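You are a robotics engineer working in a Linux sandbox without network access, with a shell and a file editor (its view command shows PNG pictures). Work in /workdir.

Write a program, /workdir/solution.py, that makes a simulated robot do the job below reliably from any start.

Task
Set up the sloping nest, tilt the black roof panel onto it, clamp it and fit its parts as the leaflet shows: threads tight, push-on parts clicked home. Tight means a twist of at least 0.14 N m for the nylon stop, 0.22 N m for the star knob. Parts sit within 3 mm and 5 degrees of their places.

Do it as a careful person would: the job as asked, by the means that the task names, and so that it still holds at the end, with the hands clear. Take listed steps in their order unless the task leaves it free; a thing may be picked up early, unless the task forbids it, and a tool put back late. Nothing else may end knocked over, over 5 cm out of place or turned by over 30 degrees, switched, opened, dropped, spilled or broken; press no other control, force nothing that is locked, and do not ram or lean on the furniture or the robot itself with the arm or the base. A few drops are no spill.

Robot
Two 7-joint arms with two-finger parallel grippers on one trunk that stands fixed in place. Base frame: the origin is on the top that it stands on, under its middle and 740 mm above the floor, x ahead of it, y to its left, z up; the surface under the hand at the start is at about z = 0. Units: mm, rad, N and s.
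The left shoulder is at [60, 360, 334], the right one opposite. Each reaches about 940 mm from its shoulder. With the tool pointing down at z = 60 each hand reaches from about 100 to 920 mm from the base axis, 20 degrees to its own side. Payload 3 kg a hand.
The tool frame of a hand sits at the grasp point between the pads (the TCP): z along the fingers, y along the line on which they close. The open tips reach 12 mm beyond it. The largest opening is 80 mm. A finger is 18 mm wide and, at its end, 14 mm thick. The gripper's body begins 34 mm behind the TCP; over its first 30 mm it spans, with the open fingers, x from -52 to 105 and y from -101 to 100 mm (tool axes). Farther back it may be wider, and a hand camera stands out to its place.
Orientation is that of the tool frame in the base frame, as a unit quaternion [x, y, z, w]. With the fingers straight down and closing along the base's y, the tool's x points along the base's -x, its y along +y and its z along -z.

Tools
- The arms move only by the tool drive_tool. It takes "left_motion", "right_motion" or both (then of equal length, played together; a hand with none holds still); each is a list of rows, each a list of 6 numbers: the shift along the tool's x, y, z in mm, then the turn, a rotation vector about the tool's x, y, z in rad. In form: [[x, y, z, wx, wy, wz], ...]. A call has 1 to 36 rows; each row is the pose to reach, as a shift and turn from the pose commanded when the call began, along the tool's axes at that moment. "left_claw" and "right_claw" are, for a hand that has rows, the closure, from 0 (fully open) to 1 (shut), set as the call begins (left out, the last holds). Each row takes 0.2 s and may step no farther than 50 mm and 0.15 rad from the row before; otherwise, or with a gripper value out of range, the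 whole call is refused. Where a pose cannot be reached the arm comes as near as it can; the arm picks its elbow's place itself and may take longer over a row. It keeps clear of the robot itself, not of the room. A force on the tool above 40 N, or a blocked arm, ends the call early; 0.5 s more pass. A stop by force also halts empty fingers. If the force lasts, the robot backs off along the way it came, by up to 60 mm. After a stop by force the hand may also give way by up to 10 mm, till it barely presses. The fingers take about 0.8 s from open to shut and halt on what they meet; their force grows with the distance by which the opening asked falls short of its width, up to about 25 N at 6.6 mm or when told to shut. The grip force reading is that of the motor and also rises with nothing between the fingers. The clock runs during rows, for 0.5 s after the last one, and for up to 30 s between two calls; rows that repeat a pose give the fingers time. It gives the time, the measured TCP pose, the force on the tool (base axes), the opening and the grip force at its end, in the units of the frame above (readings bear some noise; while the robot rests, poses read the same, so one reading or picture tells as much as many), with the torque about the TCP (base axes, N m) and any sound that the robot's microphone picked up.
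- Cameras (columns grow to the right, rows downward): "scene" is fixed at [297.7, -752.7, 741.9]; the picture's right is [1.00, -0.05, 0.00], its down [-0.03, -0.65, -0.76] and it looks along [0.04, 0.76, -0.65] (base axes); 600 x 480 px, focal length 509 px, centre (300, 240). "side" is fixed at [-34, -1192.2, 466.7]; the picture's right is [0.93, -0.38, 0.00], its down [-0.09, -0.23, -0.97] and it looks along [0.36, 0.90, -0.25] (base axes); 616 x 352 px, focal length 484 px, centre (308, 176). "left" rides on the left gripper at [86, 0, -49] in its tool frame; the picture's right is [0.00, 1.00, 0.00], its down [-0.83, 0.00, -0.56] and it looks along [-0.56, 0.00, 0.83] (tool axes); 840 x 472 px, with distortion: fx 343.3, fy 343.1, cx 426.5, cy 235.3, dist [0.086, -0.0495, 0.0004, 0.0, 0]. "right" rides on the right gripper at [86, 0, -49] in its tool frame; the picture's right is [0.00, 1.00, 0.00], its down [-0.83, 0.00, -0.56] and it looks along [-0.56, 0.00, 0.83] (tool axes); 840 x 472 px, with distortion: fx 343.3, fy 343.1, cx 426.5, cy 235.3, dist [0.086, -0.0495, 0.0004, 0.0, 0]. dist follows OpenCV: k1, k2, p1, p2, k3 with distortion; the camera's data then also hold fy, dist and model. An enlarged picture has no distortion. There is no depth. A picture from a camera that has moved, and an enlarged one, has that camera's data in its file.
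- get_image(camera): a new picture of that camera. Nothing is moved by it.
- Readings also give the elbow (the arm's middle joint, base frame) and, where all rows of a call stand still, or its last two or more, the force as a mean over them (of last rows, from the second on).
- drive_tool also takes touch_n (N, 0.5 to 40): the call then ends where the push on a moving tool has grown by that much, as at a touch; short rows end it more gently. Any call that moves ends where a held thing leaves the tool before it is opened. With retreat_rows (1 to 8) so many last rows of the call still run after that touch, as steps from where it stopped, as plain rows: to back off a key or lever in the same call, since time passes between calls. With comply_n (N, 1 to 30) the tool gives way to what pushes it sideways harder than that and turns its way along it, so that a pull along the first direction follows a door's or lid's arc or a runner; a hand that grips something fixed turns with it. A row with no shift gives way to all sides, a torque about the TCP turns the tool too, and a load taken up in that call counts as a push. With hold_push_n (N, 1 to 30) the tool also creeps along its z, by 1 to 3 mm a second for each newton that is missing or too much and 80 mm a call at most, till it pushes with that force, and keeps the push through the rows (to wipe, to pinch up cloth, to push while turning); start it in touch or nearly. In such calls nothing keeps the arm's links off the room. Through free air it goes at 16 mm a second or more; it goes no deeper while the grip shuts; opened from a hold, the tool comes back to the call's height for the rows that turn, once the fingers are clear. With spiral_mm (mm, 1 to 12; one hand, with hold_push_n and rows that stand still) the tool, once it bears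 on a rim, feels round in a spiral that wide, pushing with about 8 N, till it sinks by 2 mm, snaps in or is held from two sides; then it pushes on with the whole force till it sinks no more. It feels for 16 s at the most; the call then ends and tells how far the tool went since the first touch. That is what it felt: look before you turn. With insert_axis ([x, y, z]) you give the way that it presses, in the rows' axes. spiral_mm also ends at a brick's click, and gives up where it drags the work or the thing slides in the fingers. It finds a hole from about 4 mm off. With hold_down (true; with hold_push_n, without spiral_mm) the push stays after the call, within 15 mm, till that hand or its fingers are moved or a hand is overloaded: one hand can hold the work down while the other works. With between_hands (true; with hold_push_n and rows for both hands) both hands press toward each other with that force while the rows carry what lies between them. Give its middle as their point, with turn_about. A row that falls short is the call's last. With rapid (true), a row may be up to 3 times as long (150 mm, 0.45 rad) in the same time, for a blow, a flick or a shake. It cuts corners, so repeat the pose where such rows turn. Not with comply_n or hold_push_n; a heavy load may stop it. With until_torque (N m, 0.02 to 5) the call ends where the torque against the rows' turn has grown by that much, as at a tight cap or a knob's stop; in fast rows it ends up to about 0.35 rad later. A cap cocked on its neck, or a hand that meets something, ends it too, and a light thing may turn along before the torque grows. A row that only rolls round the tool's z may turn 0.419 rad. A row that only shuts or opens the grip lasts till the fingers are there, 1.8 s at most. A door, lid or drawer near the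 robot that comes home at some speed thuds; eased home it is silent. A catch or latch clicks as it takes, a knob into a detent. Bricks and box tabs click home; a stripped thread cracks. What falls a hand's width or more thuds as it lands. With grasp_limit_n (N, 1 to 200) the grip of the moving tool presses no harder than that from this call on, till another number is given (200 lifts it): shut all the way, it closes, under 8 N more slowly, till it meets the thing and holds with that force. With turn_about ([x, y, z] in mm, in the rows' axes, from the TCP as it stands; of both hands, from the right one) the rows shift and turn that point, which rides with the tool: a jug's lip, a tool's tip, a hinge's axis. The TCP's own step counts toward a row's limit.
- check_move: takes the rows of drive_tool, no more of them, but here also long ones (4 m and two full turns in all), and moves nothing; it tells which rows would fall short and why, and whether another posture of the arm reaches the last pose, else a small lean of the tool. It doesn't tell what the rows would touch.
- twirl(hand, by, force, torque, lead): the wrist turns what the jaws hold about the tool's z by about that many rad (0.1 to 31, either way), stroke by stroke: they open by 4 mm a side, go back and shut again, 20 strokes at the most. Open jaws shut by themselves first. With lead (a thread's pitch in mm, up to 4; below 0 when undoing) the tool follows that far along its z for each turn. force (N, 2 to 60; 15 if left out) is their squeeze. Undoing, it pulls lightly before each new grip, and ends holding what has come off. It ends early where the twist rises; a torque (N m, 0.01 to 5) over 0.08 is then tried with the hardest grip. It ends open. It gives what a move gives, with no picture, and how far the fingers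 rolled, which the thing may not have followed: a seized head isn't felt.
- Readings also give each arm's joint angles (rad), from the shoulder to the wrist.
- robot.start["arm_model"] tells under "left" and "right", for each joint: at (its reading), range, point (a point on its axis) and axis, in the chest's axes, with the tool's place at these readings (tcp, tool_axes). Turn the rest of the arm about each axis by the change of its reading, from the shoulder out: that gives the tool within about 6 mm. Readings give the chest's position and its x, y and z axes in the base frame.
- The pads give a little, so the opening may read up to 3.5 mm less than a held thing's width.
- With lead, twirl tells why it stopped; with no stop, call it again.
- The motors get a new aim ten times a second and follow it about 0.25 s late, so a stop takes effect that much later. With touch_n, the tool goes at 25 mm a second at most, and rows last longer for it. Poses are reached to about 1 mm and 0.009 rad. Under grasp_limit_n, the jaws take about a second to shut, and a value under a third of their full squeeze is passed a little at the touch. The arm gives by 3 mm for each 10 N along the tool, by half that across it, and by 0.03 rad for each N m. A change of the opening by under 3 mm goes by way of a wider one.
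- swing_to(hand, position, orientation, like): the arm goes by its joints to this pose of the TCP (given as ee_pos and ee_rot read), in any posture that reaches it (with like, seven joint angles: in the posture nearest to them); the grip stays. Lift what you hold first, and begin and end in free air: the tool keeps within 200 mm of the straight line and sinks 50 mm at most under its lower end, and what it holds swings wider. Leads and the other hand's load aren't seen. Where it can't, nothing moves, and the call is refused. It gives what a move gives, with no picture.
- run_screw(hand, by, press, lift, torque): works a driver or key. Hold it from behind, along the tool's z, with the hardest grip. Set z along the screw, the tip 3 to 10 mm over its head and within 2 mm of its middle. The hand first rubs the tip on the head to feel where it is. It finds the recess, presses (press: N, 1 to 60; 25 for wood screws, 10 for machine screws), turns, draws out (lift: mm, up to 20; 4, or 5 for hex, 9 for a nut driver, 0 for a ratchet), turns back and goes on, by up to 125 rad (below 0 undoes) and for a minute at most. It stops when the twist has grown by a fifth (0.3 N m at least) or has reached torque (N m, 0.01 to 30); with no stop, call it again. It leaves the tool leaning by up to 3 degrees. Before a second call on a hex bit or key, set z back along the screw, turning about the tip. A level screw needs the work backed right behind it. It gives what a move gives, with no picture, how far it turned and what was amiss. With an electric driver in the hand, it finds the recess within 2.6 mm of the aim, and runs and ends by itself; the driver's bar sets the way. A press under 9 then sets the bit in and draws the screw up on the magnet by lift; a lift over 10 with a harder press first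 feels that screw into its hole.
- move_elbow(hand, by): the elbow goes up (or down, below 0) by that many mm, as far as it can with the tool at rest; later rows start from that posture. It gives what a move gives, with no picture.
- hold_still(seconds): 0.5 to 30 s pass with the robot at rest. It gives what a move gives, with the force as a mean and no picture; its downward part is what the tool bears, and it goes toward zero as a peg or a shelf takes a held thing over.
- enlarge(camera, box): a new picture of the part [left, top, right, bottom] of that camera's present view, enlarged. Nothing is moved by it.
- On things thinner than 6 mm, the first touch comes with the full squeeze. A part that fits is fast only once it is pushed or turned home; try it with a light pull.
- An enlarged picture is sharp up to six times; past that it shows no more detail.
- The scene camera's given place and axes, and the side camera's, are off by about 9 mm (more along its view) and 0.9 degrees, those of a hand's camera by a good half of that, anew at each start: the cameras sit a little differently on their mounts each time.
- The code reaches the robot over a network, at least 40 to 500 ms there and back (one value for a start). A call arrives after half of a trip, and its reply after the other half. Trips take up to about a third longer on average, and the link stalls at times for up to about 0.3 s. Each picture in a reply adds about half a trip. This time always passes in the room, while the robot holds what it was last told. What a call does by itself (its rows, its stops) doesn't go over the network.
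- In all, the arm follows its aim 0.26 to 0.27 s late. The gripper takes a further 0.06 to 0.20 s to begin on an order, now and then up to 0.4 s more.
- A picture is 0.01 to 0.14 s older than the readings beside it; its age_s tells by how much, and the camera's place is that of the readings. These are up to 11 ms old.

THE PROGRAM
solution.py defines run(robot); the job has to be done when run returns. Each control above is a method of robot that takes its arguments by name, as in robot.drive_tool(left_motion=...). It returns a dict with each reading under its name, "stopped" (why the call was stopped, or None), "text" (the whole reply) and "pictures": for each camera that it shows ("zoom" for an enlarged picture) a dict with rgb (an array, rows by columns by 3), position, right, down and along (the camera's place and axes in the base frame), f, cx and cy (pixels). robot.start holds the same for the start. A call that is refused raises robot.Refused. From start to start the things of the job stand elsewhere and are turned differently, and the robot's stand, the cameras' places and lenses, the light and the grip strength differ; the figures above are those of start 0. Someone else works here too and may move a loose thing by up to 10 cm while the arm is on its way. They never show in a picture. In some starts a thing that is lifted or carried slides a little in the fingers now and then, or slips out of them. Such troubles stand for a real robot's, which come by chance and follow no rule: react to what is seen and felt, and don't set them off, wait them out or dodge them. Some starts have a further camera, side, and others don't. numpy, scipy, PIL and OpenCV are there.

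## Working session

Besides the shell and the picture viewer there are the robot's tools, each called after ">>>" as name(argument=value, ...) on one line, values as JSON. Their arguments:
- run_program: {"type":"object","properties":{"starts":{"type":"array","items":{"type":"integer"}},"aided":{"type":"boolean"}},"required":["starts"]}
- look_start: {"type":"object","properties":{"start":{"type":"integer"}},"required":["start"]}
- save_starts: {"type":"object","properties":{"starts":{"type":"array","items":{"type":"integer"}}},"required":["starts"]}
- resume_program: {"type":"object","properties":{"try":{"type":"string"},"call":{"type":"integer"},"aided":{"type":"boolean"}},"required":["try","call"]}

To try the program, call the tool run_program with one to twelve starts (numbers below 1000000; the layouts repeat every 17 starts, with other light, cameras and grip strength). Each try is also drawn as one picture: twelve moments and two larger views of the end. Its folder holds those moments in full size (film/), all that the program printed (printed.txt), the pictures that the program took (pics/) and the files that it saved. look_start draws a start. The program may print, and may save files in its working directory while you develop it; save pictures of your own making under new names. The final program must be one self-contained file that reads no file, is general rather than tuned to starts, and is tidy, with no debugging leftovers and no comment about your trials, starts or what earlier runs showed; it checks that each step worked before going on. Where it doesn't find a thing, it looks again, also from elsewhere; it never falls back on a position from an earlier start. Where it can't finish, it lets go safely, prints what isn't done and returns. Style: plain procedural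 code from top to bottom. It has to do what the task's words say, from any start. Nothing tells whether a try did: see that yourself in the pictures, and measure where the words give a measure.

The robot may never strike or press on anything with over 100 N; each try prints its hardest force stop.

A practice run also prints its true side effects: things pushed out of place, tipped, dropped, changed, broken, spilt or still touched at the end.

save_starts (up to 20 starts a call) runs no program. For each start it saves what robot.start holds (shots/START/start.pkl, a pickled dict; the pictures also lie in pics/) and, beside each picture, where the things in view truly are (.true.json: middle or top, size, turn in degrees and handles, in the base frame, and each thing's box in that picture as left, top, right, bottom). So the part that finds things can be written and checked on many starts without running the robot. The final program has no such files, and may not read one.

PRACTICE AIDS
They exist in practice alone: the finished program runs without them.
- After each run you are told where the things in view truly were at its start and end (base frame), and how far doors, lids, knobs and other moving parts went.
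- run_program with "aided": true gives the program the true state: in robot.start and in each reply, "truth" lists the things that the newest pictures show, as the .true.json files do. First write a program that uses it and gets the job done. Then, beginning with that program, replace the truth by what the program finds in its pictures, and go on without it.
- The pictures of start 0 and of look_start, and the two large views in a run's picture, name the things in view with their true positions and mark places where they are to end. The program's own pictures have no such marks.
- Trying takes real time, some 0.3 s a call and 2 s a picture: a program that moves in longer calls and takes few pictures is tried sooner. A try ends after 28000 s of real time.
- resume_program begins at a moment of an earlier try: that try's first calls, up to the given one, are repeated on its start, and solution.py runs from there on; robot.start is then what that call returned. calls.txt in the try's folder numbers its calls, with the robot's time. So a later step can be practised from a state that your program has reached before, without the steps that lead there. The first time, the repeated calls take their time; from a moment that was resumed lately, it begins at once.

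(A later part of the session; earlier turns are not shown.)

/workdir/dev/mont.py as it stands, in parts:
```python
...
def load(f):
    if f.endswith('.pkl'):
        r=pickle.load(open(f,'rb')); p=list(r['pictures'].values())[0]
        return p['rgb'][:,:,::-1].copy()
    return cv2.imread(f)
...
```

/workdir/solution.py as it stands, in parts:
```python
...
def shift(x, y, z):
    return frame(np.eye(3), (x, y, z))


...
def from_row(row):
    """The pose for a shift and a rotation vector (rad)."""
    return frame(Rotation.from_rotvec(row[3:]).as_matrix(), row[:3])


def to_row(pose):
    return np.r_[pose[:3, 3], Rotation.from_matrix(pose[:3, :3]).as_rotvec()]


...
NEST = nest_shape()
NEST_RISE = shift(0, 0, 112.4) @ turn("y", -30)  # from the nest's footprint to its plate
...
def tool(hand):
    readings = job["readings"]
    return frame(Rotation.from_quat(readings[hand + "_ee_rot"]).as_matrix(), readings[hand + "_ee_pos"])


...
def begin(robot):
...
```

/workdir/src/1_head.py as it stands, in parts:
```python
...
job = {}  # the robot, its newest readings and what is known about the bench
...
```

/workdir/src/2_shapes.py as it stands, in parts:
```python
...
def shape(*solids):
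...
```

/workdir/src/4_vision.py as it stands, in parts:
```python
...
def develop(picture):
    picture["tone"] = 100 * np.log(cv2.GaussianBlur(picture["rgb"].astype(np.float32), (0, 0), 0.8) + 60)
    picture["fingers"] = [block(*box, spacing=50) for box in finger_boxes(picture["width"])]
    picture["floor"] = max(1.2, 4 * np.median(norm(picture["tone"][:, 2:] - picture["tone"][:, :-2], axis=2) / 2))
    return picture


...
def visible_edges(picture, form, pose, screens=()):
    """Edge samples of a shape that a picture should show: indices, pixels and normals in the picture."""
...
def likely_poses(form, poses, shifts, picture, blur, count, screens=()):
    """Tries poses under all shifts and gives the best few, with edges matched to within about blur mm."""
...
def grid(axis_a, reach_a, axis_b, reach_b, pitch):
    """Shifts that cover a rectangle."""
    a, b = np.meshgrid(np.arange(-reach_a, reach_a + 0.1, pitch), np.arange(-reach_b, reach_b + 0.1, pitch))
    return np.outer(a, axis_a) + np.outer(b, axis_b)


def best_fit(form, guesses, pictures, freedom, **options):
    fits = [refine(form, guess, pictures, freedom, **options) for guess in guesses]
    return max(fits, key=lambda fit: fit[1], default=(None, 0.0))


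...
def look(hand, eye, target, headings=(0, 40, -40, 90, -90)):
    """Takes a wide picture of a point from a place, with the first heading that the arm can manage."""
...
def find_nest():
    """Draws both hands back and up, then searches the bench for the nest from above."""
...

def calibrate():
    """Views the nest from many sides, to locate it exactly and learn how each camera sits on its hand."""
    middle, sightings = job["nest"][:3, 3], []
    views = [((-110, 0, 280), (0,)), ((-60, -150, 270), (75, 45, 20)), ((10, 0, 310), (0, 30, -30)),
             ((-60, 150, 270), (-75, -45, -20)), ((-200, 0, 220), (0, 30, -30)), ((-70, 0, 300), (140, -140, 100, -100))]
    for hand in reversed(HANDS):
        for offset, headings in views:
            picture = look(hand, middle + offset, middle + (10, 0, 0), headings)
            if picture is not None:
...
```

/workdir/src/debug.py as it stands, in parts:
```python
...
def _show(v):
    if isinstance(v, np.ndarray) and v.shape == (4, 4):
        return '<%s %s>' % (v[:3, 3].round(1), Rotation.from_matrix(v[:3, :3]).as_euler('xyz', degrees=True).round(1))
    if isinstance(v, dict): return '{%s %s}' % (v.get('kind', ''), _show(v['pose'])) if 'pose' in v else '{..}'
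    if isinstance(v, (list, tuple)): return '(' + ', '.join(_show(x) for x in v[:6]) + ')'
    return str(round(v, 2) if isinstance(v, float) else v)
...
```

View /workdir/start0/pics/000_scene.png

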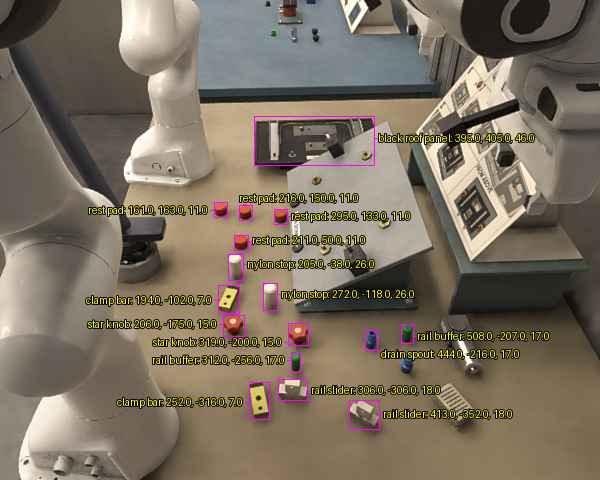

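```bash
cd /workdir && ls runs/009_start0 runs/009_start0/pics | head -80; cat runs/009_start0/log.txt | cut -c1-220 | grep -v set_fingers | head -90; cat dev/mont.py; ls v | head -80
```

```text
runs/009_start0:
calls.txt
film
film.png
log.txt
p001.pkl
p002.pkl
p003.pkl
p004.pkl
p005.pkl
p006.pkl
p007.pkl
p008.pkl
p009.pkl
p010.pkl
p011.pkl
p012.pkl
p013.pkl
p014.pkl
p015.pkl
p016.pkl
p017.pkl
p018.pkl
pics
printed.txt
solution.py

runs/009_start0/pics:
000_left.json
000_left.png
000_right.json
000_right.png
000_scene.json
000_scene.png
000_side.json
000_side.png
009_zoom.json
009_zoom.png
014_zoom.json
014_zoom.png
018_zoom.json
018_zoom.png
021_zoom.json
021_zoom.png
025_zoom.json
025_zoom.png
028_zoom.json
028_zoom.png
032_zoom.json
032_zoom.png
038_zoom.json
038_zoom.png
041_zoom.json
041_zoom.png
045_zoom.json
045_zoom.png
048_zoom.json
048_zoom.png
052_zoom.json
052_zoom.png
056_zoom.json
056_zoom.png
059_zoom.json
059_zoom.png
064_zoom.json
064_zoom.png
068_zoom.json
068_zoom.png
071_zoom.json
071_zoom.png
075_zoom.json
075_zoom.png
1 2.4 find_nest/drive/follow l  [401.8 190.5 420.4] F [ 0.7 -0.1  0.5] M [ 0.    0.04 -0.01] w 80.2 0.0 
2 5.0 find_nest/drive/follow l  [399.7 559.  419. ] F [-0.8  0.8  0.1] M [-0.02  0.03 -0.02] w 80.2 0.1 
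3 6.7 find_nest/drive/follow r  [ 398.5 -268.5  419.7] F [-0.4 -0.1 -0.5] M [0.04 0.03 0.01] w 79.9 0.1 
4 9.1 find_nest/drive/follow r  [ 401.2 -558.6  420.5] F [-0.1 -0.1 -0.3] M [0.04 0.02 0.02] w 79.9 0.1 
5 12.3 find_nest/look/swing r  [365.8  99.1 465.2] F [-0.4 -0.2  0.2] M [-0.01 -0.02  0.02] w 79.9 0.2 
7 PIC 1 find_nest/look
  = best_fit (<[428.7  47.8 116.4] [ -0.2 -30.5   0.4]>, 0.87) 0.1s
8 17.6 look/park/travel/swing l  [338.4 710.4 424.9] F [-0.2 -0.1  0.4] M [ 0.01  0.   -0.02] w 80.2 0.1 
9 19.1 calibrate/look/travel/swing r  [394.3  47.6 331.5] F [-0.4  1.3 -0.2] M [ 0.01  0.02 -0.04] w 79.9 0.0 
11 PIC 2 calibrate/look
  = best_fit (<[427.2  48.6 114.6] [ -0.4 -30.4   0.4]>, 0.87) 0.0s
12 22.6 calibrate/look/travel/swing r  [398.  -23.5 333.2] F [-0.4 -0.5  0.3] M [-0.   -0.01 -0.01] w 79.9 0.0 
14 PIC 3 calibrate/look
  = best_fit (<[430.3  47.  114.7] [  0.5 -30.6  -0.1]>, 0.9) 0.0s
15 25.9 calibrate/look/travel/swing r  [482.1  48.  337.1] F [-0.8 -0.3 -0.3] M [-0.04  0.01 -0.  ] w 79.9 0.1 
17 PIC 4 calibrate/look
  = best_fit (<[428.2  48.5 115.5] [ -0.3 -30.5   0.4]>, 0.86) 0.0s
18 29.4 calibrate/look/travel/swing r  [414.9 128.8 331.9] F [-1.  -0.3 -0.5] M [ 0.05  0.02 -0.01] w 79.9 0.0 
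20 PIC 5 calibrate/look
  = best_fit (<[426.9  51.6 115. ] [ -0.7 -30.1   0.6]>, 0.87) 0.0s
21 32.4 calibrate/look/travel/swing r  [321.6  47.5 301.9] F [ 0.  -0.6 -0.9] M [-0.   -0.02  0.03] w 79.9 0.0 
23 PIC 6 calibrate/look
  = best_fit (<[426.4  48.5 113.4] [ -0.4 -30.5   0.2]>, 0.81) 0.0s
24 36.9 calibrate/look/travel/swing r  [349.   75.7 321. ] F [-0.2  0.3 -0.4] M [-0.    0.03  0.02] w 79.9 0.1 
26 PIC 7 calibrate/look
  = best_fit (<[431.2  50.3 116.3] [  0.6 -29.7   0.1]>, 0.84) 0.0s
27 42.3 look/park/travel/swing r  [ 337.5 -710.5  425.1] F [ 0.7 -0.1 -0.5] M [-0.02  0.02  0.03] w 79.9 0.1 
28 45.8 calibrate/look/travel/swing l  [393.4  47.6 331.9] F [ 0.7  0.5 -1.3] M [-0.03  0.04 -0.02] w 80.2 0.0 
30 PIC 8 calibrate/look
  = best_fit (<[431.3  52.1 106.8] [  0.3 -29.7   0. ]>, 0.88) 0.0s
31 49.9 calibrate/look/travel/swing l  [414.9 -33.9 331.6] F [-0.4  0.8 -0.5] M [ 0.01  0.   -0.04] w 80.2 0.0 
33 PIC 9 calibrate/look
  = best_fit (<[429.4  53.1 111.6] [ -1.4 -30.1   0.9]>, 0.7) 0.0s
34 53.4 calibrate/look/travel/swing l  [481.5  47.5 337.3] F [0.2 0.7 0.4] M [-0.03  0.    0.05] w 80.2 0.0 
36 PIC 10 calibrate/look
  = best_fit (<[428.9  52.2 106.7] [  0.4 -29.7  -0.1]>, 0.86) 0.0s
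37 57.0 calibrate/look/travel/swing l  [397.5 120.  332.9] F [-0.2 -0.9  0.3] M [0.02 0.04 0.01] w 80.2 0.0 
39 PIC 11 calibrate/look
  = best_fit (<[432.8  52.2 114.5] [  1.6 -30.9  -0.8]>, 0.58) 0.0s
40 61.1 calibrate/look/travel/swing l  [321.7  47.7 301.6] F [-0.1 -0.2 -0.6] M [ 0.01 -0.02 -0.  ] w 80.2 0.1 
42 PIC 12 calibrate/look
  = best_fit (<[433.3  51.9 107.6] [  0.3 -29.7   0.2]>, 0.81) 0.0s
43 67.1 calibrate/look/travel/swing l  [349.5  75.1 321.4] F [ 0.5  0.5 -0.9] M [0.03 0.02 0.01] w 80.2 0.0 
45 PIC 13 calibrate/look
  = best_fit (<[431.6  48.4 107. ] [ -0.4 -29.9   0.2]>, 0.84) 0.0s
46 70.5 look/travel/swing l  [394.4 362.2 290.7] F [-0.7 -0.   0.3] M [0.   0.03 0.01] w 80.2 0.0 
48 PIC 14 look
49 74.2 look/park/travel/swing l  [337.6 710.5 424.5] F [ 1.1 -0.8  0.6] M [-0.01 -0.    0.04] w 80.2 0.1 
50 78.2 look/travel/swing r  [275.3 152.6 311.9] F [ 0.1  0.2 -0. ] M [-0.02 -0.03  0.01] w 79.9 0.0 
52 PIC 15 look
53 81.0 look/travel/swing r  [ 287.5 -105.   312.7] F [-0.  -0.1  0.2] M [-0.03  0.01 -0.05] w 79.9 0.1 
55 PIC 16 look
56 83.6 look/travel/swing r  [ 403.  -288.7  326.8] F [-1.2 -0.1  0.4] M [ 0.04 -0.02 -0.  ] w 79.9 0.1 
58 PIC 17 look
59 86.1 look/travel/swing r  [ 560.3 -304.2  314.2] F [-0.  -0.3  0.8] M [ 0.    0.03 -0.02] w 79.9 0.1 
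61 PIC 18 look
import sys,pickle,cv2,numpy as np,glob,os
def load(f):
    if f.endswith('.pkl'):
        r=pickle.load(open(f,'rb')); p=list(r['pictures'].values())[0]
        return p['rgb'][:,:,::-1].copy()
    return cv2.imread(f)
if __name__=='__main__':
    out,cols,scale,flip=sys.argv[1],int(sys.argv[2]),float(sys.argv[3]),int(sys.argv[4])
    ims=[]
    for f in sys.argv[5:]:
        im=load(f)
        if flip: im=im[::-1,::-1].copy()
        im=cv2.resize(im,None,fx=scale,fy=scale,interpolation=cv2.INTER_AREA if scale<1 else cv2.INTER_CUBIC)
        cv2.putText(im,os.path.basename(f)[:-4],(5,15),0,0.5,(0,255,255),1)
        ims.append(im)
    h=max(i.shape[0] for i in ims); w=max(i.shape[1] for i in ims)
    ims=[np.pad(i,((0,h-i.shape[0]),(0,w-i.shape[1]),(0,0))) for i in ims]
    while len(ims)%cols: ims.append(ims[0]*0)
    cv2.imwrite(out,np.vstack([np.hstack(ims[i:i+cols]) for i in range(0,len(ims),cols)]))
a.png
b.png
c.png
d.png
scenes0.png
scenes1.png
scenes2.png
```

```bash
cd /workdir && cat > dev/off.py <<'EOF'
"""offline helpers: exec the src files, load saved pictures"""
import glob,pickle,os,sys,re,json
import numpy as np, cv2
np.set_printoptions(precision=2,suppress=True,linewidth=200)
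import warnings; warnings.filterwarnings('ignore', message='Gimbal')
for _f in sorted(glob.glob('/workdir/src/[0-9]_*.py')):
    exec(compile(open(_f).read(),_f,'exec'))
def rundir(s):
    return s if os.path.isdir(s) else sorted(glob.glob('/workdir/runs/*'+s))[-1]
def pic(run,n,state=False):
    d=pickle.load(open('%s/p%03d.pkl'%(rundir(run),n),'rb'))
    d['rgb']=cv2.imdecode(d.pop('png'),1); d['n']=n
    if state: job.clear(); job.update(d['job'])
    return develop(d)
def npics(run): return len(glob.glob(rundir(run)+'/p???.pkl'))
def show(v):
    return '<%s %s>' % (v[:3, 3].round(1), Rotation.from_matrix(v[:3, :3]).as_euler('xyz', degrees=True).round(1))
def draw(p,items=(),text='',up=1):
    im=p['rgb'][:,:,::-1].copy()
    if up!=1: im=cv2.resize(im,None,fx=up,fy=up,interpolation=cv2.INTER_CUBIC)
    for it in items:
        form,pose=it[:2]
        i,px,_=visible_edges(p,form,pose)
        for u,v in (px+0.5)*up-0.5: im[int(round(v)),int(round(u))]=(255,0,255) if len(it)<4 else it[3]
        if len(it)>2 and len(px): cv2.putText(im,it[2],tuple(int(x*up) for x in px.max(0)),0,0.4,(0,255,255),1)
    cv2.putText(im,str(p.get('n',''))+' '+text,(5,15),0,0.5,(0,255,255),1)
    return im
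def montage(ims,cols,scale,out='/workdir/v/a.png'):
    ims=[cv2.resize(im,None,fx=scale,fy=scale,interpolation=cv2.INTER_AREA if scale<1 else cv2.INTER_CUBIC) if scale!=1 else im for im in ims]
    h=max(i.shape[0] for i in ims); w=max(i.shape[1] for i in ims)
    ims=[np.pad(i,((0,h-i.shape[0]),(0,w-i.shape[1]),(0,0))) for i in ims]
    while len(ims)%cols: ims.append(ims[0]*0)
    cv2.imwrite(out,np.vstack([np.hstack(ims[i:i+cols]) for i in range(0,len(ims),cols)]))
if __name__=='__main__':
    run,cols,scale=sys.argv[1],int(sys.argv[2]),float(sys.argv[3])
    montage([draw(p,text=p['stack'][-50:]) for p in (pic(run,int(n)) for n in sys.argv[4:])],cols,scale)
EOF
python dev/off.py 009_start0 2 0.9 14 15 16 17 18 4
```

```text
(no output)
```

View /workdir/v/a.png

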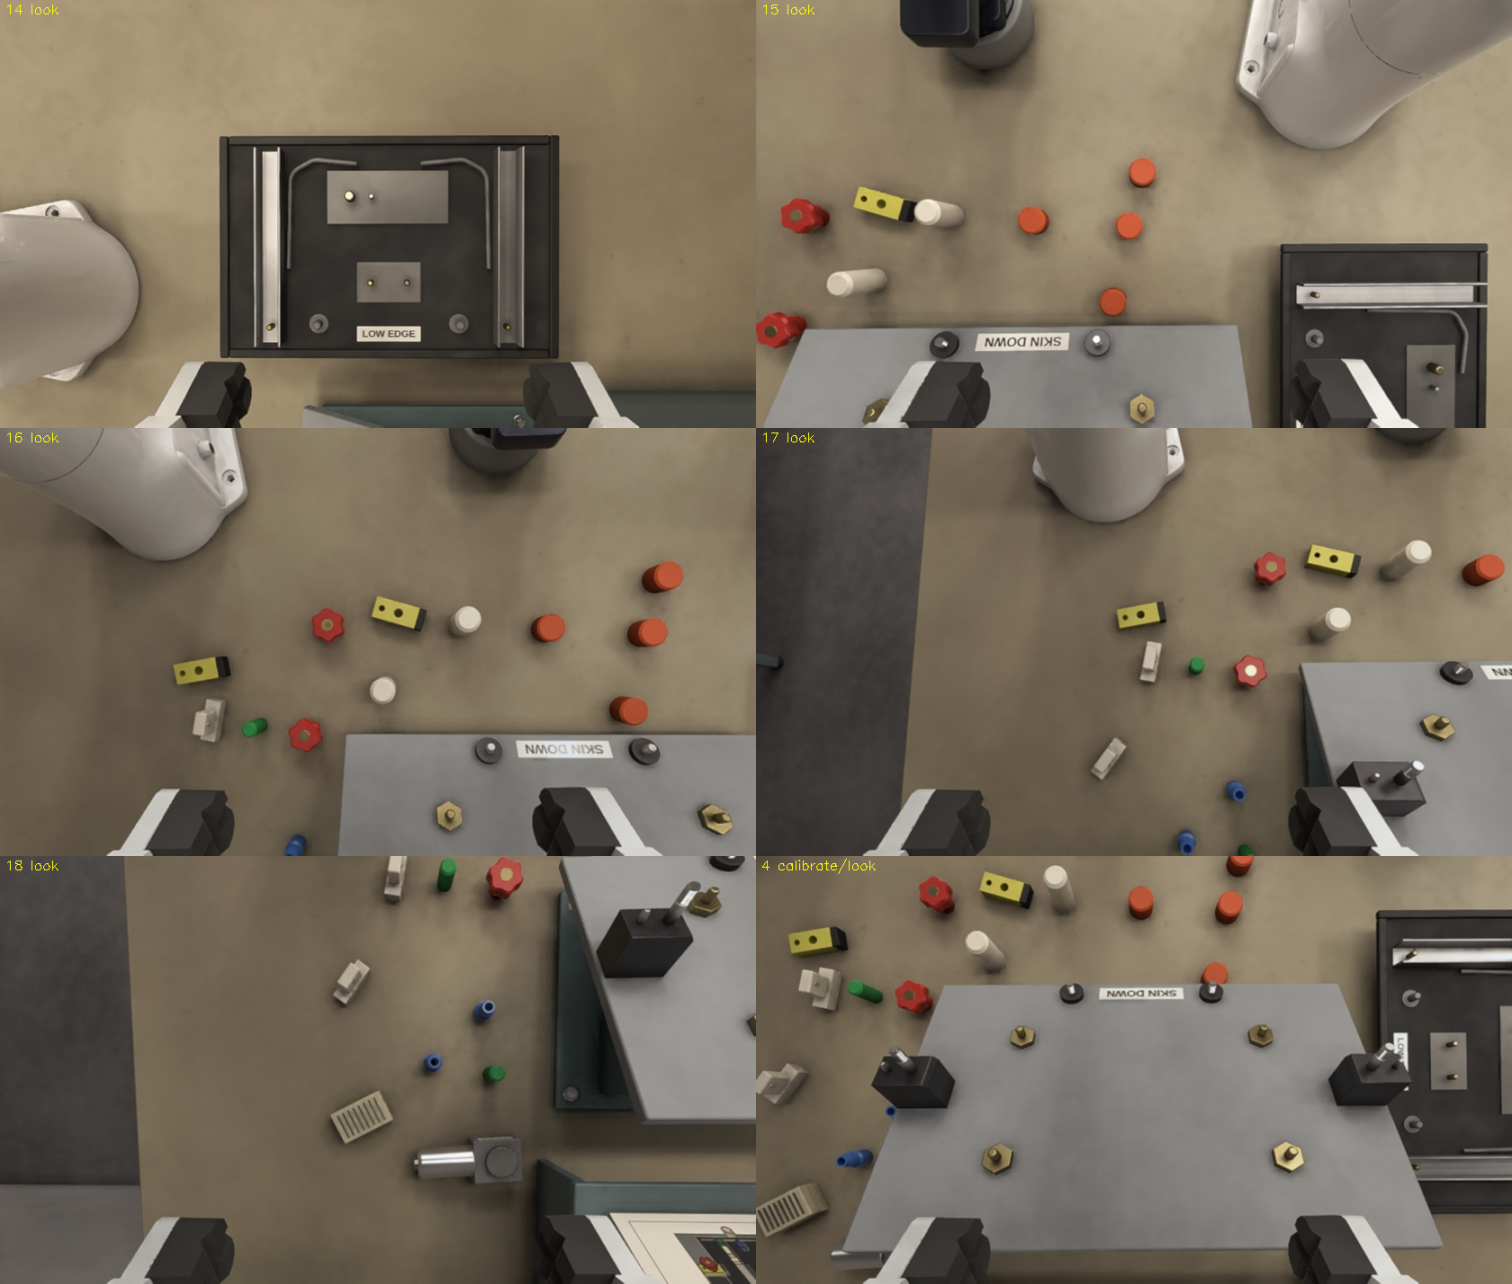

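```bash
cd /workdir && python - <<'EOF'
s=open('src/4_vision.py').read()
i=s.index('def calibrate():')
s=s[:i]+'''def solve_mounts(pictures, search):
    """Makes all views of the nest agree, looking for it up to search mm from where it is thought to be."""
    sightings = []
    for picture in pictures:
        poses = [shift(0, 0, z) @ job["nest"] for z in np.arange(-search, search + 1, 6)]
        guesses = likely_poses(NEST, poses, grid((1, 0, 0), search, (0, 1, 0), search, 3), picture, 2, 3)
        pose, support = best_fit(NEST, guesses, [picture], (20, 20, 20, 3, 3, 3), spans=(10, 6, 4, 3, 2))
        if support > 0.6:
            sightings.append((picture, inv(picture["eye"]) @ pose))
    if any(sum(picture["hand"] == hand for picture, _ in sightings) < 3 for hand in HANDS):
        raise RuntimeError("the cameras did not show the nest well enough")

    def unpack(x):
        return {"left": from_row(x[:6]), "right": from_row(x[6:12])}, from_row(x[12:]) @ NEST_RISE

    def disagreement(x):
        errors, nest = unpack(x)
        rows = [to_row(inv(nest) @ picture["given"] @ errors[picture["hand"]] @ seen) for picture, seen in sightings]
        stands_on_bench = x[14:17] * (1, 400, 400)
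        return np.r_[(np.array(rows) * (1, 1, 1, 200, 200, 200)).ravel(), stands_on_bench]

    start = np.r_[np.zeros(12), to_row(job["nest"] @ inv(NEST_RISE))]
    solution = least_squares(disagreement, start, x_scale="jac", loss="soft_l1", f_scale=0.4).x
    job["mount_error"], job["nest"] = unpack(solution)
    for picture in pictures:
        picture["eye"] = picture["given"] @ job["mount_error"][picture["hand"]]


def calibrate():
    """Views the nest from many sides, to locate it exactly and learn how each camera sits on its hand."""
    middle = job["nest"][:3, 3]
    views = [((-110, 0, 280), (0,)), ((-60, -150, 270), (75, 45, 20)), ((10, 0, 310), (0, 30, -30)),
             ((-60, 150, 270), (-75, -45, -20)), ((-200, 0, 220), (0, 30, -30)), ((-70, 0, 300), (140, -140, 100, -100))]
    pictures = [look(hand, middle + offset, middle + (10, 0, 0), headings)
                for hand in reversed(HANDS) for offset, headings in views]
    for search in (24, 0):
        solve_mounts([picture for picture in pictures if picture], search)


def look_down(target, height=400, aside=(0, 0)):
    """A wide picture of a point from about above it, by the nearer hand that can take it."""
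    for ahead in (0, 70, -70, 140, -140, 220):
        for hand in sorted(HANDS, key=lambda hand: norm(tool(hand)[:3, 3] - job["nest"][:3, 3])):
            picture = look(hand, np.add(target, (ahead + aside[0], aside[1], height)), target)
            if picture:
                return picture
    return None


'''
open('src/4_vision.py','w').write(s)
EOF
cat > src/t_survey.py <<'EOF'
TRACE=['best_fit']
def run(robot):
    begin(robot); find_nest(); calibrate()
    x,y=job['nest'][:2,3]
    look('left',(x-35,y+355,380),(x-35,y+355,0),(-90,0))
    for dx,dy in [(-190,130),(-190,-130),(-190,-390),(-20,-430),(130,-370)]:
        if look_down((x+dx,y+dy,0)) is None: print('noview',dx,dy)
    print(_show(job['nest']),_show(job['mount_error']['left']),_show(job['mount_error']['right']))
EOF
cat > dev/t1.py <<'EOF'
exec(open('/workdir/dev/off.py').read().split("if __name__")[0])
import time
ps=[pic('009_start0',n,state=(n==2)) for n in range(2,14)]
for s in (24,0,0):
    t=time.time(); solve_mounts(ps,s); print(show(job['nest']),to_row(job['mount_error']['left'])*[1,1,1,57.3,57.3,57.3],to_row(job['mount_error']['right'])*[1,1,1,57.3,57.3,57.3],time.time()-t)
EOF
python dev/t1.py
cat > mk.sh <<'EOF'
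#!/bin/bash
# usage: mk.sh test_file   (dev build)   |  mk.sh final
cd /workdir/src
if [ "$1" = final ]; then cat [0-9]_*.py > ../solution.py; else cat [0-9]_*.py $1 debug.py > ../solution.py; fi
python -m py_compile ../solution.py && python -m pyflakes ../solution.py 2>/dev/null | head
EOF
chmod +x mk.sh; ./mk.sh t_survey.py
```

```text
<[430.   50.2 112.5] [  0.  -30.    0.1]> [ 0.1  -0.19 -5.72 -0.22 -0.33 -0.02] [0.12 4.64 3.28 0.55 0.28 0.21] 3.4957754611968994
<[430.   50.3 112.5] [  0.  -30.    0.1]> [ 0.09 -0.18 -5.72 -0.22 -0.33 -0.02] [0.11 4.63 3.27 0.55 0.28 0.21] 0.639981746673584
<[430.   50.3 112.5] [  0.  -30.    0.1]> [ 0.09 -0.18 -5.72 -0.22 -0.33 -0.02] [0.11 4.63 3.27 0.55 0.28 0.21] 0.6259801387786865
```

>>> run_program(starts=[1,2,3,5,7,8,11,14])

```text
start 1: the program ran to its end; ended at 86 s after 63 calls; force stops 0; side effects: none; picture: runs/010_start1/film.png
truly, at the start (base frame, mm): black roof panel middle [345.0, 555.0, 46.0], turned 0.0 degrees; clamp bar middle [203.0, -20.0, 7.0], turned -121.0 degrees; rail slider middle [296.0, -157.0, 18.0], turned -80.0 degrees; clamp bar middle [138.0, -40.0, 7.0], turned -99.0 degrees; rail slider middle [351.0, -264.0, 18.0], turned -94.0 degrees; rest pad middle [211.0, 398.0, 11.0], turned -74.0 degrees; rest pad middle [220.0, 305.0, 11.0], turned -91.0 degrees; rest pad middle [220.0, 224.0, 11.0], turned -84.0 degrees; rest pad middle [154.0, 152.0, 11.0], turned -89.0 degrees; nylon stop middle [217.0, 86.0, 26.0], turned -113.0 degrees; nylon stop middle [118.0, 103.0, 26.0], turned -104.0 degrees; star knob middle [269.0, -56.0, 15.0], turned -74.0 degrees; rail buffer middle [318.0, -24.0, 17.0], turned -95.0 degrees; drain spout middle [456.0, -17.0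, 17.0], turned -93.0 degrees; star knob middle [231.0, -134.0, 15.0], turned -80.0 degrees; rail buffer middle [320.0, -119.0, 17.0], turned -65.0 degrees
truly, at the end (base frame, mm): black roof panel middle [345.0, 555.0, 46.0], turned 0.0 degrees; clamp bar middle [203.0, -20.0, 7.0], turned -121.0 degrees; rail slider middle [296.0, -157.0, 18.0], turned -80.0 degrees; clamp bar middle [138.0, -40.0, 7.0], turned -99.0 degrees; rail slider middle [351.0, -264.0, 18.0], turned -94.0 degrees; rest pad middle [211.0, 398.0, 11.0], turned -74.0 degrees; rest pad middle [220.0, 305.0, 11.0], turned -91.0 degrees; rest pad middle [220.0, 224.0, 11.0], turned -84.0 degrees; rest pad middle [154.0, 152.0, 11.0], turned -89.0 degrees; nylon stop middle [217.0, 86.0, 26.0], turned -113.0 degrees; nylon stop middle [118.0, 103.0, 26.0], turned -104.0 degrees; star knob middle [269.0, -56.0, 15.0], turned -74.0 degrees; rail buffer middle [318.0, -24.0, 17.0], turned -95.0 degrees; drain spout middle [456.0, -17.0, 17.0], turned -93.0 degrees; star knob middle [231.0, -134.0, 15.0], turned -80.0 degrees; rail buffer middle [320.0, -119.0, 17.0], turned -65.0 degrees
<[380.1 199.9 112.5] [ -0. -30.  -0.]> <[ 1.3 -4.7 10. ] [ 0.6 -0.  -0. ]> <[-0.4 -3.1 -4.5] [-0.1  0.2 -0.1]>

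start 2: the program ran to its end; ended at 111 s after 67 calls; force stops 0; side effects: none; picture: runs/010_start2/film.png
truly, at the start (base frame, mm): black roof panel middle [395.0, 405.0, 46.0], turned 0.0 degrees; clamp bar middle [187.0, -177.0, 7.0], turned -100.0 degrees; rail slider middle [376.0, -323.0, 18.0], turned -103.0 degrees; clamp bar middle [191.0, -254.0, 7.0], turned -82.0 degrees; rail slider middle [298.0, -379.0, 18.0], turned -101.0 degrees; rest pad middle [295.0, 88.0, 11.0], turned -78.0 degrees; rest pad middle [267.0, 242.0, 11.0], turned -66.0 degrees; rest pad middle [210.0, 144.0, 11.0], turned -81.0 degrees; rest pad middle [259.0, 37.0, 11.0], turned -71.0 degrees; nylon stop middle [254.0, -36.0, 26.0], turned -57.0 degrees; nylon stop middle [197.0, -43.0, 26.0], turned -80.0 degrees; star knob middle [220.0, -98.0, 15.0], turned -68.0 degrees; rail buffer middle [302.0, -144.0, 17.0], turned -92.0 degrees; drain spout middle [477.0, -174.0, 17.0], turned -64.0 degrees; star knob middle [301.0, -248.0, 15.0], turned -69.0 degrees; rail buffer middle [389.0, -278.0, 17.0], turned -125.0 degrees
truly, at the end (base frame, mm): black roof panel middle [395.0, 405.0, 46.0], turned 0.0 degrees; clamp bar middle [187.0, -177.0, 7.0], turned -100.0 degrees; rail slider middle [376.0, -323.0, 18.0], turned -103.0 degrees; clamp bar middle [191.0, -254.0, 7.0], turned -82.0 degrees; rail slider middle [298.0, -379.0, 18.0], turned -101.0 degrees; rest pad middle [295.0, 88.0, 11.0], turned -78.0 degrees; rest pad middle [267.0, 242.0, 11.0], turned -66.0 degrees; rest pad middle [210.0, 144.0, 11.0], turned -81.0 degrees; rest pad middle [259.0, 37.0, 11.0], turned -71.0 degrees; nylon stop middle [254.0, -36.0, 26.0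], turned -57.0 degrees; nylon stop middle [197.0, -43.0, 26.0], turned -80.0 degrees; star knob middle [220.0, -98.0, 15.0], turned -68.0 degrees; rail buffer middle [302.0, -144.0, 17.0], turned -92.0 degrees; drain spout middle [477.0, -174.0, 17.0], turned -64.0 degrees; star knob middle [301.0, -248.0, 15.0], turned -69.0 degrees; rail buffer middle [389.0, -278.0, 17.0], turned -125.0 degrees
<[430.5  49.7 112.5] [ -0. -30.   0.]> <[-0.2  2.8  8.5] [-0.1  0.3  0.6]> <[ -2.   -6.4 -11.3] [ 0.1 -0.3  0.6]>

start 3: the program ran to its end; ended at 99 s after 63 calls; force stops 0; side effects: none; picture: runs/010_start3/film.png
truly, at the start (base frame, mm): black roof panel middle [395.0, 505.0, 46.0], turned 0.0 degrees; clamp bar middle [295.0, -50.0, 7.0], turned -106.0 degrees; rail slider middle [412.0, -251.0, 18.0], turned -99.0 degrees; clamp bar middle [236.0, -78.0, 7.0], turned -84.0 degrees; rail slider middle [237.0, -172.0, 18.0], turned -77.0 degrees; rest pad middle [174.0, 294.0, 11.0], turned -124.0 degrees; rest pad middle [269.0, 257.0, 11.0], turned -123.0 degrees; rest pad middle [301.0, 198.0, 11.0], turned -60.0 degrees; rest pad middle [298.0, 137.0, 11.0], turned -89.0 degrees; nylon stop middle [184.0, 170.0, 26.0], turned -114.0 degrees; nylon stop middle [196.0, 35.0, 26.0], turned -124.0 degrees; star knob middle [309.0, -121.0, 15.0], turned -101.0 degrees; rail buffer middle [383.0, -90.0, 17.0], turned -63.0 degrees; drain spout middle [528.0, -85.0, 17.0], turned -126.0 degrees; star knob middle [298.0, -183.0, 15.0], turned -106.0 degrees; rail buffer middle [403.0, -180.0, 17.0], turned -57.0 degrees
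truly, at the end (base frame, mm): black roof panel middle [395.0, 505.0, 46.0], turned 0.0 degrees; clamp bar middle [295.0, -50.0, 7.0], turned -106.0 degrees; rail slider middle [412.0, -251.0, 18.0], turned -99.0 degrees; clamp bar middle [236.0, -78.0, 7.0], turned -84.0 degrees; rail slider middle [237.0, -172.0, 18.0], turned -77.0 degrees; rest pad middle [174.0, 294.0, 11.0], turned -124.0 degrees; rest pad middle [269.0, 257.0, 11.0], turned -123.0 degrees; rest pad middle [301.0, 198.0, 11.0], turned -60.0 degrees; rest pad middle [298.0, 137.0, 11.0], turned -89.0 degrees; nylon stop middle [184.0, 170.0, 26.0], turned -114.0 degrees; nylon stop middle [196.0, 35.0, 26.0], turned -124.0 degrees; star knob middle [309.0, -121.0, 15.0], turned -101.0 degrees; rail buffer middle [383.0, -90.0, 17.0], turned -63.0 degrees; drain spout middle [528.0, -85.0, 17.0], turned -126.0 degrees; star knob middle [298.0, -183.0, 15.0], turned -106.0 degrees; rail buffer middle [403.0, -180.0, 17.0], turned -57.0 degrees
<[429.8 149.9 112.5] [  0.  -30.   -0.1]> <[-3.8 -2.2  7.1] [-0.2 -0.1 -0.4]> <[ 2.2 -1.4  7.8] [-0.2 -0.1  0.5]>

start 5: the program ran to its end; ended at 133 s after 72 calls; force stops 0; side effects: none; picture: runs/010_start5/film.png
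truly, at the start (base frame, mm): black roof panel middle [395.0, 405.0, 46.0], turned 0.0 degrees; clamp bar middle [297.0, -108.0, 7.0], turned -114.0 degrees; rail slider middle [345.0, -355.0, 18.0], turned -104.0 degrees; clamp bar middle [228.0, -324.0, 7.0], turned -84.0 degrees; rail slider middle [425.0, -375.0, 18.0], turned -111.0 degrees; rest pad middle [272.0, 195.0, 11.0], turned -80.0 degrees; rest pad middle [184.0, 49.0, 11.0], turned -116.0 degrees; rest pad middle [267.0, 145.0, 11.0], turned -71.0 degrees; rest pad middle [288.0, 61.0, 11.0], turned -110.0 degrees; nylon stop middle [270.0, -29.0, 26.0], turned -117.0 degrees; nylon stop middle [225.0, -127.0, 26.0], turned -115.0 degrees; star knob middle [295.0, -191.0, 15.0], turned -104.0 degrees; rail buffer middle [364.0, -183.0, 17.0], turned -109.0 degrees; drain spout middle [452.0, -208.0, 17.0], turned -70.0 degrees; star knob middle [328.0, -296.0, 15.0], turned -100.0 degrees; rail buffer middle [373.0, -300.0, 17.0], turned -80.0 degrees
truly, at the end (base frame, mm): black roof panel middle [395.0, 405.0, 46.0], turned 0.0 degrees; clamp bar middle [297.0, -108.0, 7.0], turned -114.0 degrees; rail slider middle [345.0, -355.0, 18.0], turned -104.0 degrees; clamp bar middle [228.0, -324.0, 7.0], turned -84.0 degrees; rail slider middle [425.0, -375.0, 18.0], turned -111.0 degrees; rest pad middle [272.0, 195.0, 11.0], turned -80.0 degrees; rest pad middle [184.0, 49.0, 11.0], turned -116.0 degrees; rest pad middle [267.0, 145.0, 11.0], turned -71.0 degrees; rest pad middle [288.0, 61.0, 11.0], turned -110.0 degrees; nylon stop middle [270.0, -29.0, 26.0], turned -117.0 degrees; nylon stop middle [225.0, -127.0, 26.0], turned -115.0 degrees; star knob middle [295.0, -191.0, 15.0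], turned -104.0 degrees; rail buffer middle [364.0, -183.0, 17.0], turned -109.0 degrees; drain spout middle [452.0, -208.0, 17.0], turned -70.0 degrees; star knob middle [328.0, -296.0, 15.0], turned -100.0 degrees; rail buffer middle [373.0, -300.0, 17.0], turned -80.0 degrees
<[429.8  50.4 112.5] [  0.  -29.9   0.1]> <[-6.   2.2 18.4] [-0.2  0.  -0.2]> <[ 4.2  1.1 -4.6] [-0.5 -0.3 -0.6]>

start 7: the program ran to its end; ended at 84 s after 63 calls; force stops 0; side effects: none; picture: runs/010_start7/film.png
truly, at the start (base frame, mm): black roof panel middle [345.0, 555.0, 46.0], turned 0.0 degrees; clamp bar middle [223.0, -51.0, 7.0], turned -94.0 degrees; rail slider middle [332.0, -187.0, 18.0], turned -96.0 degrees; clamp bar middle [110.0, -98.0, 7.0], turned -94.0 degrees; rail slider middle [450.0, -292.0, 18.0], turned -70.0 degrees; rest pad middle [202.0, 413.0, 11.0], turned -83.0 degrees; rest pad middle [174.0, 298.0, 11.0], turned -122.0 degrees; rest pad middle [238.0, 339.0, 11.0], turned -113.0 degrees; rest pad middle [238.0, 182.0, 11.0], turned -57.0 degrees; nylon stop middle [158.0, 96.0, 26.0], turned -61.0 degrees; nylon stop middle [183.0, 29.0, 26.0], turned -57.0 degrees; star knob middle [275.0, -36.0, 15.0], turned -90.0 degrees; rail buffer middle [360.0, -73.0, 17.0], turned -81.0 degrees; drain spout middle [308.0, -87.0, 17.0], turned -57.0 degrees; star knob middle [189.0, -147.0, 15.0], turned -119.0 degrees; rail buffer middle [435.0, -68.0, 17.0], turned -85.0 degrees
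truly, at the end (base frame, mm): black roof panel middle [345.0, 555.0, 46.0], turned 0.0 degrees; clamp bar middle [223.0, -51.0, 7.0], turned -94.0 degrees; rail slider middle [332.0, -187.0, 18.0], turned -96.0 degrees; clamp bar middle [110.0, -98.0, 7.0], turned -94.0 degrees; rail slider middle [450.0, -292.0, 18.0], turned -70.0 degrees; rest pad middle [202.0, 413.0, 11.0], turned -83.0 degrees; rest pad middle [174.0, 298.0, 11.0], turned -122.0 degrees; rest pad middle [238.0, 339.0, 11.0], turned -113.0 degrees; rest pad middle [238.0, 182.0, 11.0], turned -57.0 degrees; nylon stop middle [158.0, 96.0, 26.0], turned -61.0 degrees; nylon stop middle [183.0, 29.0, 26.0], turned -57.0 degrees; star knob middle [275.0, -36.0, 15.0], turned -90.0 degrees; rail buffer middle [360.0, -73.0, 17.0], turned -81.0 degrees; drain spout middle [308.0, -87.0, 17.0], turned -57.0 degrees; star knob middle [189.0, -147.0, 15.0], turned -119.0 degrees; rail buffer middle [435.0, -68.0, 17.0], turned -85.0 degrees
<[379.8 199.9 112.4] [  0.  -29.9   0. ]> <[-1.4 -6.5  1.7] [-0.2  0.  -0.4]> <[ 1.5  6.  -1.6] [-0.1  0.  -0.3]>

start 8: the program ran to its end; ended at 85 s after 63 calls; force stops 0; side effects: none; picture: runs/010_start8/film.png
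truly, at the start (base frame, mm): black roof panel middle [395.0, 505.0, 46.0], turned 0.0 degrees; clamp bar middle [270.0, -103.0, 7.0], turned -115.0 degrees; rail slider middle [351.0, -227.0, 18.0], turned -99.0 degrees; clamp bar middle [220.0, -236.0, 7.0], turned -107.0 degrees; rail slider middle [437.0, -320.0, 18.0], turned -108.0 degrees; rest pad middle [156.0, 244.0, 11.0], turned -124.0 degrees; rest pad middle [289.0, 346.0, 11.0], turned -72.0 degrees; rest pad middle [303.0, 115.0, 11.0], turned -80.0 degrees; rest pad middle [192.0, 182.0, 11.0], turned -85.0 degrees; nylon stop middle [199.0, 129.0, 26.0], turned -82.0 degrees; nylon stop middle [282.0, -30.0, 26.0], turned -78.0 degrees; star knob middle [204.0, -31.0, 15.0], turned -81.0 degrees; rail buffer middle [396.0, -112.0, 17.0], turned -127.0 degrees; drain spout middle [455.0, -103.0, 17.0], turned -108.0 degrees; star knob middle [281.0, -208.0, 15.0], turned -101.0 degrees; rail buffer middle [497.0, -106.0, 17.0], turned -110.0 degrees
truly, at the end (base frame, mm): black roof panel middle [395.0, 505.0, 46.0], turned 0.0 degrees; clamp bar middle [270.0, -103.0, 7.0], turned -115.0 degrees; rail slider middle [351.0, -227.0, 18.0], turned -99.0 degrees; clamp bar middle [220.0, -236.0, 7.0], turned -107.0 degrees; rail slider middle [437.0, -320.0, 18.0], turned -108.0 degrees; rest pad middle [156.0, 244.0, 11.0], turned -124.0 degrees; rest pad middle [289.0, 346.0, 11.0], turned -72.0 degrees; rest pad middle [303.0, 115.0, 11.0], turned -80.0 degrees; rest pad middle [192.0, 182.0, 11.0], turned -85.0 degrees; nylon stop middle [199.0, 129.0, 26.0], turned -82.0 degrees; nylon stop middle [282.0, -30.0, 26.0], turned -78.0 degrees; star knob middle [204.0, -31.0, 15.0], turned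 -81.0 degrees; rail buffer middle [396.0, -112.0, 17.0], turned -127.0 degrees; drain spout middle [455.0, -103.0, 17.0], turned -108.0 degrees; star knob middle [281.0, -208.0, 15.0], turned -101.0 degrees; rail buffer middle [497.0, -106.0, 17.0], turned -110.0 degrees
<[430.2 149.8 112.4] [  0. -30.   0.]> <[-3.7 -0.7 -0.7] [-0.2 -0.2  0.4]> <[-1.5  3.4 -4. ] [-0.4  0.1  0.1]>

start 11: the program ran to its end; ended at 116 s after 67 calls; force stops 0; side effects: none; picture: runs/010_start11/film.png
truly, at the start (base frame, mm): black roof panel middle [395.0, 405.0, 46.0], turned 0.0 degrees; clamp bar middle [211.0, -212.0, 7.0], turned -71.0 degrees; rail slider middle [427.0, -308.0, 18.0], turned -92.0 degrees; clamp bar middle [251.0, -325.0, 7.0], turned -112.0 degrees; rail slider middle [377.0, -372.0, 18.0], turned -79.0 degrees; rest pad middle [213.0, 193.0, 11.0], turned -93.0 degrees; rest pad middle [301.0, 138.0, 11.0], turned -87.0 degrees; rest pad middle [284.0, 71.0, 11.0], turned -128.0 degrees; rest pad middle [293.0, -45.0, 11.0], turned -61.0 degrees; nylon stop middle [346.0, -168.0, 26.0], turned -89.0 degrees; nylon stop middle [164.0, -72.0, 26.0], turned -102.0 degrees; star knob middle [289.0, -217.0, 15.0], turned -85.0 degrees; rail buffer middle [290.0, -167.0, 17.0], turned -110.0 degrees; drain spout middle [337.0, -210.0, 17.0], turned -104.0 degrees; star knob middle [308.0, -322.0, 15.0], turned -104.0 degrees; rail buffer middle [381.0, -224.0, 17.0], turned -92.0 degrees
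truly, at the end (base frame, mm): black roof panel middle [395.0, 405.0, 46.0], turned 0.0 degrees; clamp bar middle [211.0, -212.0, 7.0], turned -71.0 degrees; rail slider middle [427.0, -308.0, 18.0], turned -92.0 degrees; clamp bar middle [251.0, -325.0, 7.0], turned -112.0 degrees; rail slider middle [377.0, -372.0, 18.0], turned -79.0 degrees; rest pad middle [301.0, 138.0, 11.0], turned -87.0 degrees; rest pad middle [284.0, 71.0, 11.0], turned -128.0 degrees; rest pad middle [293.0, -45.0, 11.0], turned -61.0 degrees; nylon stop middle [346.0, -168.0, 26.0], turned -89.0 degrees; star knob middle [289.0, -217.0, 15.0], turned -85.0 degrees; rail buffer middle [290.0, -167.0, 17.0], turned -110.0 degrees; drain spout middle [337.0, -210.0, 17.0], turned -104.0 degrees; star knob middle [308.0, -322.0, 15.0], turned -104.0 degrees; rail buffer middle [381.0, -224.0, 17.0], turned -92.0 degrees; drain spout middle [476.0, -286.0, 17.0], turned -72.0 degrees; vent motor middle [550.0, -217.0, 17.0], turned -105.0 degrees
<[429.7  49.9 112.4] [ -0.  -29.9  -0. ]> <[ 3.7 -2.4  1.3] [ 0.1 -0.2  0.2]> <[ 3.2 -2.2  5. ] [-0.  -0.1  0.8]>

start 14: the program ran to its end; ended at 102 s after 63 calls; force stops 0; side effects: none; picture: runs/010_start14/film.png
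truly, at the start (base frame, mm): black roof panel middle [345.0, 555.0, 46.0], turned 0.0 degrees; clamp bar middle [193.0, -63.0, 7.0], turned -71.0 degrees; rail slider middle [295.0, -167.0, 18.0], turned -63.0 degrees; clamp bar middle [76.0, -54.0, 7.0], turned -83.0 degrees; rail slider middle [348.0, -274.0, 18.0], turned -108.0 degrees; rest pad middle [140.0, 253.0, 11.0], turned -107.0 degrees; rest pad middle [220.0, 411.0, 11.0], turned -113.0 degrees; rest pad middle [211.0, 306.0, 11.0], turned -121.0 degrees; rest pad middle [222.0, 237.0, 11.0], turned -82.0 degrees; nylon stop middle [144.0, 179.0, 26.0], turned -80.0 degrees; nylon stop middle [189.0, 121.0, 26.0], turned -92.0 degrees; star knob middle [177.0, 29.0, 15.0], turned -88.0 degrees; rail buffer middle [318.0, -22.0, 17.0], turned -122.0 degrees; drain spout middle [263.0, -32.0, 17.0], turned -116.0 degrees; star knob middle [251.0, -91.0, 15.0], turned -124.0 degrees; rail buffer middle [343.0, -87.0, 17.0], turned -108.0 degrees
truly, at the end (base frame, mm): black roof panel middle [345.0, 555.0, 46.0], turned 0.0 degrees; clamp bar middle [193.0, -63.0, 7.0], turned -71.0 degrees; rail slider middle [295.0, -167.0, 18.0], turned -63.0 degrees; clamp bar middle [76.0, -54.0, 7.0], turned -83.0 degrees; rail slider middle [348.0, -274.0, 18.0], turned -108.0 degrees; rest pad middle [140.0, 253.0, 11.0], turned -107.0 degrees; rest pad middle [220.0, 411.0, 11.0], turned -113.0 degrees; rest pad middle [211.0, 306.0, 11.0], turned -121.0 degrees; rest pad middle [222.0, 237.0, 11.0], turned -82.0 degrees; nylon stop middle [144.0, 179.0, 26.0], turned -80.0 degrees; nylon stop middle [189.0, 121.0, 26.0], turned -92.0 degrees; star knob middle [177.0, 29.0, 15.0], turned -88.0 degrees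; rail buffer middle [318.0, -22.0, 17.0], turned -122.0 degrees; drain spout middle [263.0, -32.0, 17.0], turned -116.0 degrees; star knob middle [251.0, -91.0, 15.0], turned -124.0 degrees; rail buffer middle [343.0, -87.0, 17.0], turned -108.0 degrees
<[379.7 200.  112.4] [  0.  -29.9   0. ]> <[-6.9  0.1 -1.7] [ 0.2  0.2 -0. ]> <[-3. -2. 10.] [-0.5  0.4  0.4]>
```

```bash
cd /workdir && sed -i 's/for search in (24, 0):/for search in (36, 0):/' src/4_vision.py && cat > dev/t2.py <<'EOF'
exec(open('/workdir/dev/off.py').read().split("if __name__")[0])
ims=[]
for s in (1,2,3,5,7,8,11,14):
    r='010_start%d'%s; n=npics(r)
    for k in (n-3,n): ims.append(draw(pic(r,k),text=r))
montage(ims,4,0.55)
EOF
python dev/t2.py; ls shots/1 shots/1/pics; python -c "
import json; d=json.load(open('/workdir/shots/1/pics/000_scene.true.json')); print(d if isinstance(d,dict) and len(str(d))<500 else str(d)[:700])"; grep -c REFUSED runs/010*/log.txt;  grep -h REFUSED runs/010*/log.txt | cut -c1-250; sed -n 50,200p runs/010_start5/log.txt | grep -v -e best_fit -e set_fing | cut -c1-120
```

```text
shots/1:
pics
start.pkl

shots/1/pics:
000_left.json
000_left.png
000_left.true.json
000_right.json
000_right.png
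000_right.true.json
000_scene.json
000_scene.png
000_scene.true.json
000_side.json
000_side.png
000_side.true.json
{'time_s': 0.0, 'things': [{'name': 'black roof panel', 'centre': [345.0, 555.0, 46.0], 'size': [320.0, 210.0, 21.0], 'yaw': 0.0, 'tilt': 0, 'foot_top_z': [35.0, 56.0], 'box': [196, 162, 272, 229]}, {'name': 'clamp bar', 'centre': [203.0, -20.0, 7.0], 'size': [54.0, 22.0, 14.0], 'yaw': -121.0, 'tilt': 0, 'foot_top_z': [0.0, 14.0], 'box': [345, 282, 360, 299]}, {'name': 'rail slider', 'centre': [296.0, -157.0, 18.0], 'size': [16.0, 44.0, 36.0], 'yaw': -80.0, 'tilt': 0, 'foot_top_z': [0.0, 36.0], 'box': [395, 276, 403, 290]}, {'name': 'clamp bar', 'centre': [138.0, -40.0, 7.0], 'size': [54.0, 22.0, 14.0], 'yaw': -99.0, 'tilt': 0, 'foot_top_z': [0.0, 14.0], 'box': [343, 302, 360, 317]}, {'name'
runs/010_start1/log.txt:0
runs/010_start11/log.txt:0
runs/010_start14/log.txt:0
runs/010_start2/log.txt:0
runs/010_start3/log.txt:0
runs/010_start5/log.txt:1
runs/010_start7/log.txt:0
runs/010_start8/log.txt:0
58 look_down/look/travel/swing swing_to REFUSED it found no way there; nothing moved [ 410.18 -335.97  310.99] [ 0.44  0.67  0.78  1.59 -0.27  0.53 -3.54]
46 71.0 look/travel/swing l  [394.5 361.6 290.5] F [0.2 1.1 0.4] M [0.04 0.02 0.  ] w 80.2 0.1 ['head pan, tilt: [0.072,
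48 PIC 14 look
49 74.8 look_down/look/travel/swing l  [283.  179.6 311.1] F [0.4 0.2 0.4] M [0.03 0.03 0.01] w 80.2 0.1 ['head pan, til
51 PIC 15 look_down/look
52 78.2 look_down/look/travel/swing l  [283.2 -79.8 311.2] F [ 0.2 -0.6  0.4] M [-0.   -0.04 -0.  ] w 80.2 0.0 ['head pa
54 PIC 16 look_down/look
55 82.1 look_down/look/travel/swing l  [ 283.3 -339.   310.7] F [ 0.1 -0.5  0.1] M [0.02 0.   0.  ] w 80.2 0.0 ['head pa
57 PIC 17 look_down/look
58 look_down/look/travel/swing swing_to REFUSED it found no way there; nothing moved [ 410.18 -335.97  310.99] [ 0.44  0
59 91.8 look/travel/swing/follow l  [ 346.6 -338.6  281.5] F [ 0.6  0.3 -0. ] M [-0.02 -0.    0.01] w 80.2 0.1 ['head pa
60 99.6 look/travel/swing/follow l  [ 392.5 -334.6  266.9] F [-0.2  0.   0.2] M [ 0.   -0.01  0.03] w 80.2 0.0 ['head pa
61 107.5 look/travel/swing/follow l  [ 417.2 -332.7  269.5] F [ 0.3 -0.4  0.4] M [ 0.02 -0.    0.05] w 80.2 0.1 ['head p
62 115.3 look/travel/swing/follow l  [ 419.7 -334.5  290.8] F [ 0.4  0.6 -0.6] M [ 0.01  0.04 -0.02] w 80.2 0.2 ['head p
63 120.3 look/travel/swing/follow l  [ 409.9 -336.2  311.3] F [0.1 0.1 0.3] M [-0.03 -0.01 -0.01] w 80.2 0.1 ['head pan,
65 PIC 18 look_down/look
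66 123.0 look/park/travel/swing l  [ 365.6 -247.6  329.9] F [-0.3  0.1  0.5] M [-0.    0.    0.02] w 80.2 0.1 ['head pan
67 126.0 look/park/travel/swing l  [481.4 577.2 450. ] F [-0.3  0.1  0.1] M [-0.01  0.01  0.01] w 80.2 0.1 ['head pan, t
68 128.6 look/park/travel/swing l  [337.8 710.5 424.7] F [-0.4 -0.1 -0.5] M [ 0.01  0.02 -0.01] w 80.2 0.1 ['head pan, t
69 129.4 look/park/travel/swing l  [338.1 710.3 424.5] F [-0.8 -0.2 -0.9] M [0.04 0.02 0.04] w 80.2 0.0 ['head pan, tilt
70 131.9 look_down/look/travel/swing r  [ 603.1 -319.1  310.6] F [0.6 0.3 0.3] M [0.02 0.02 0.01] w 80.0 0.0 ['head pan,
72 PIC 19 look_down/look
```

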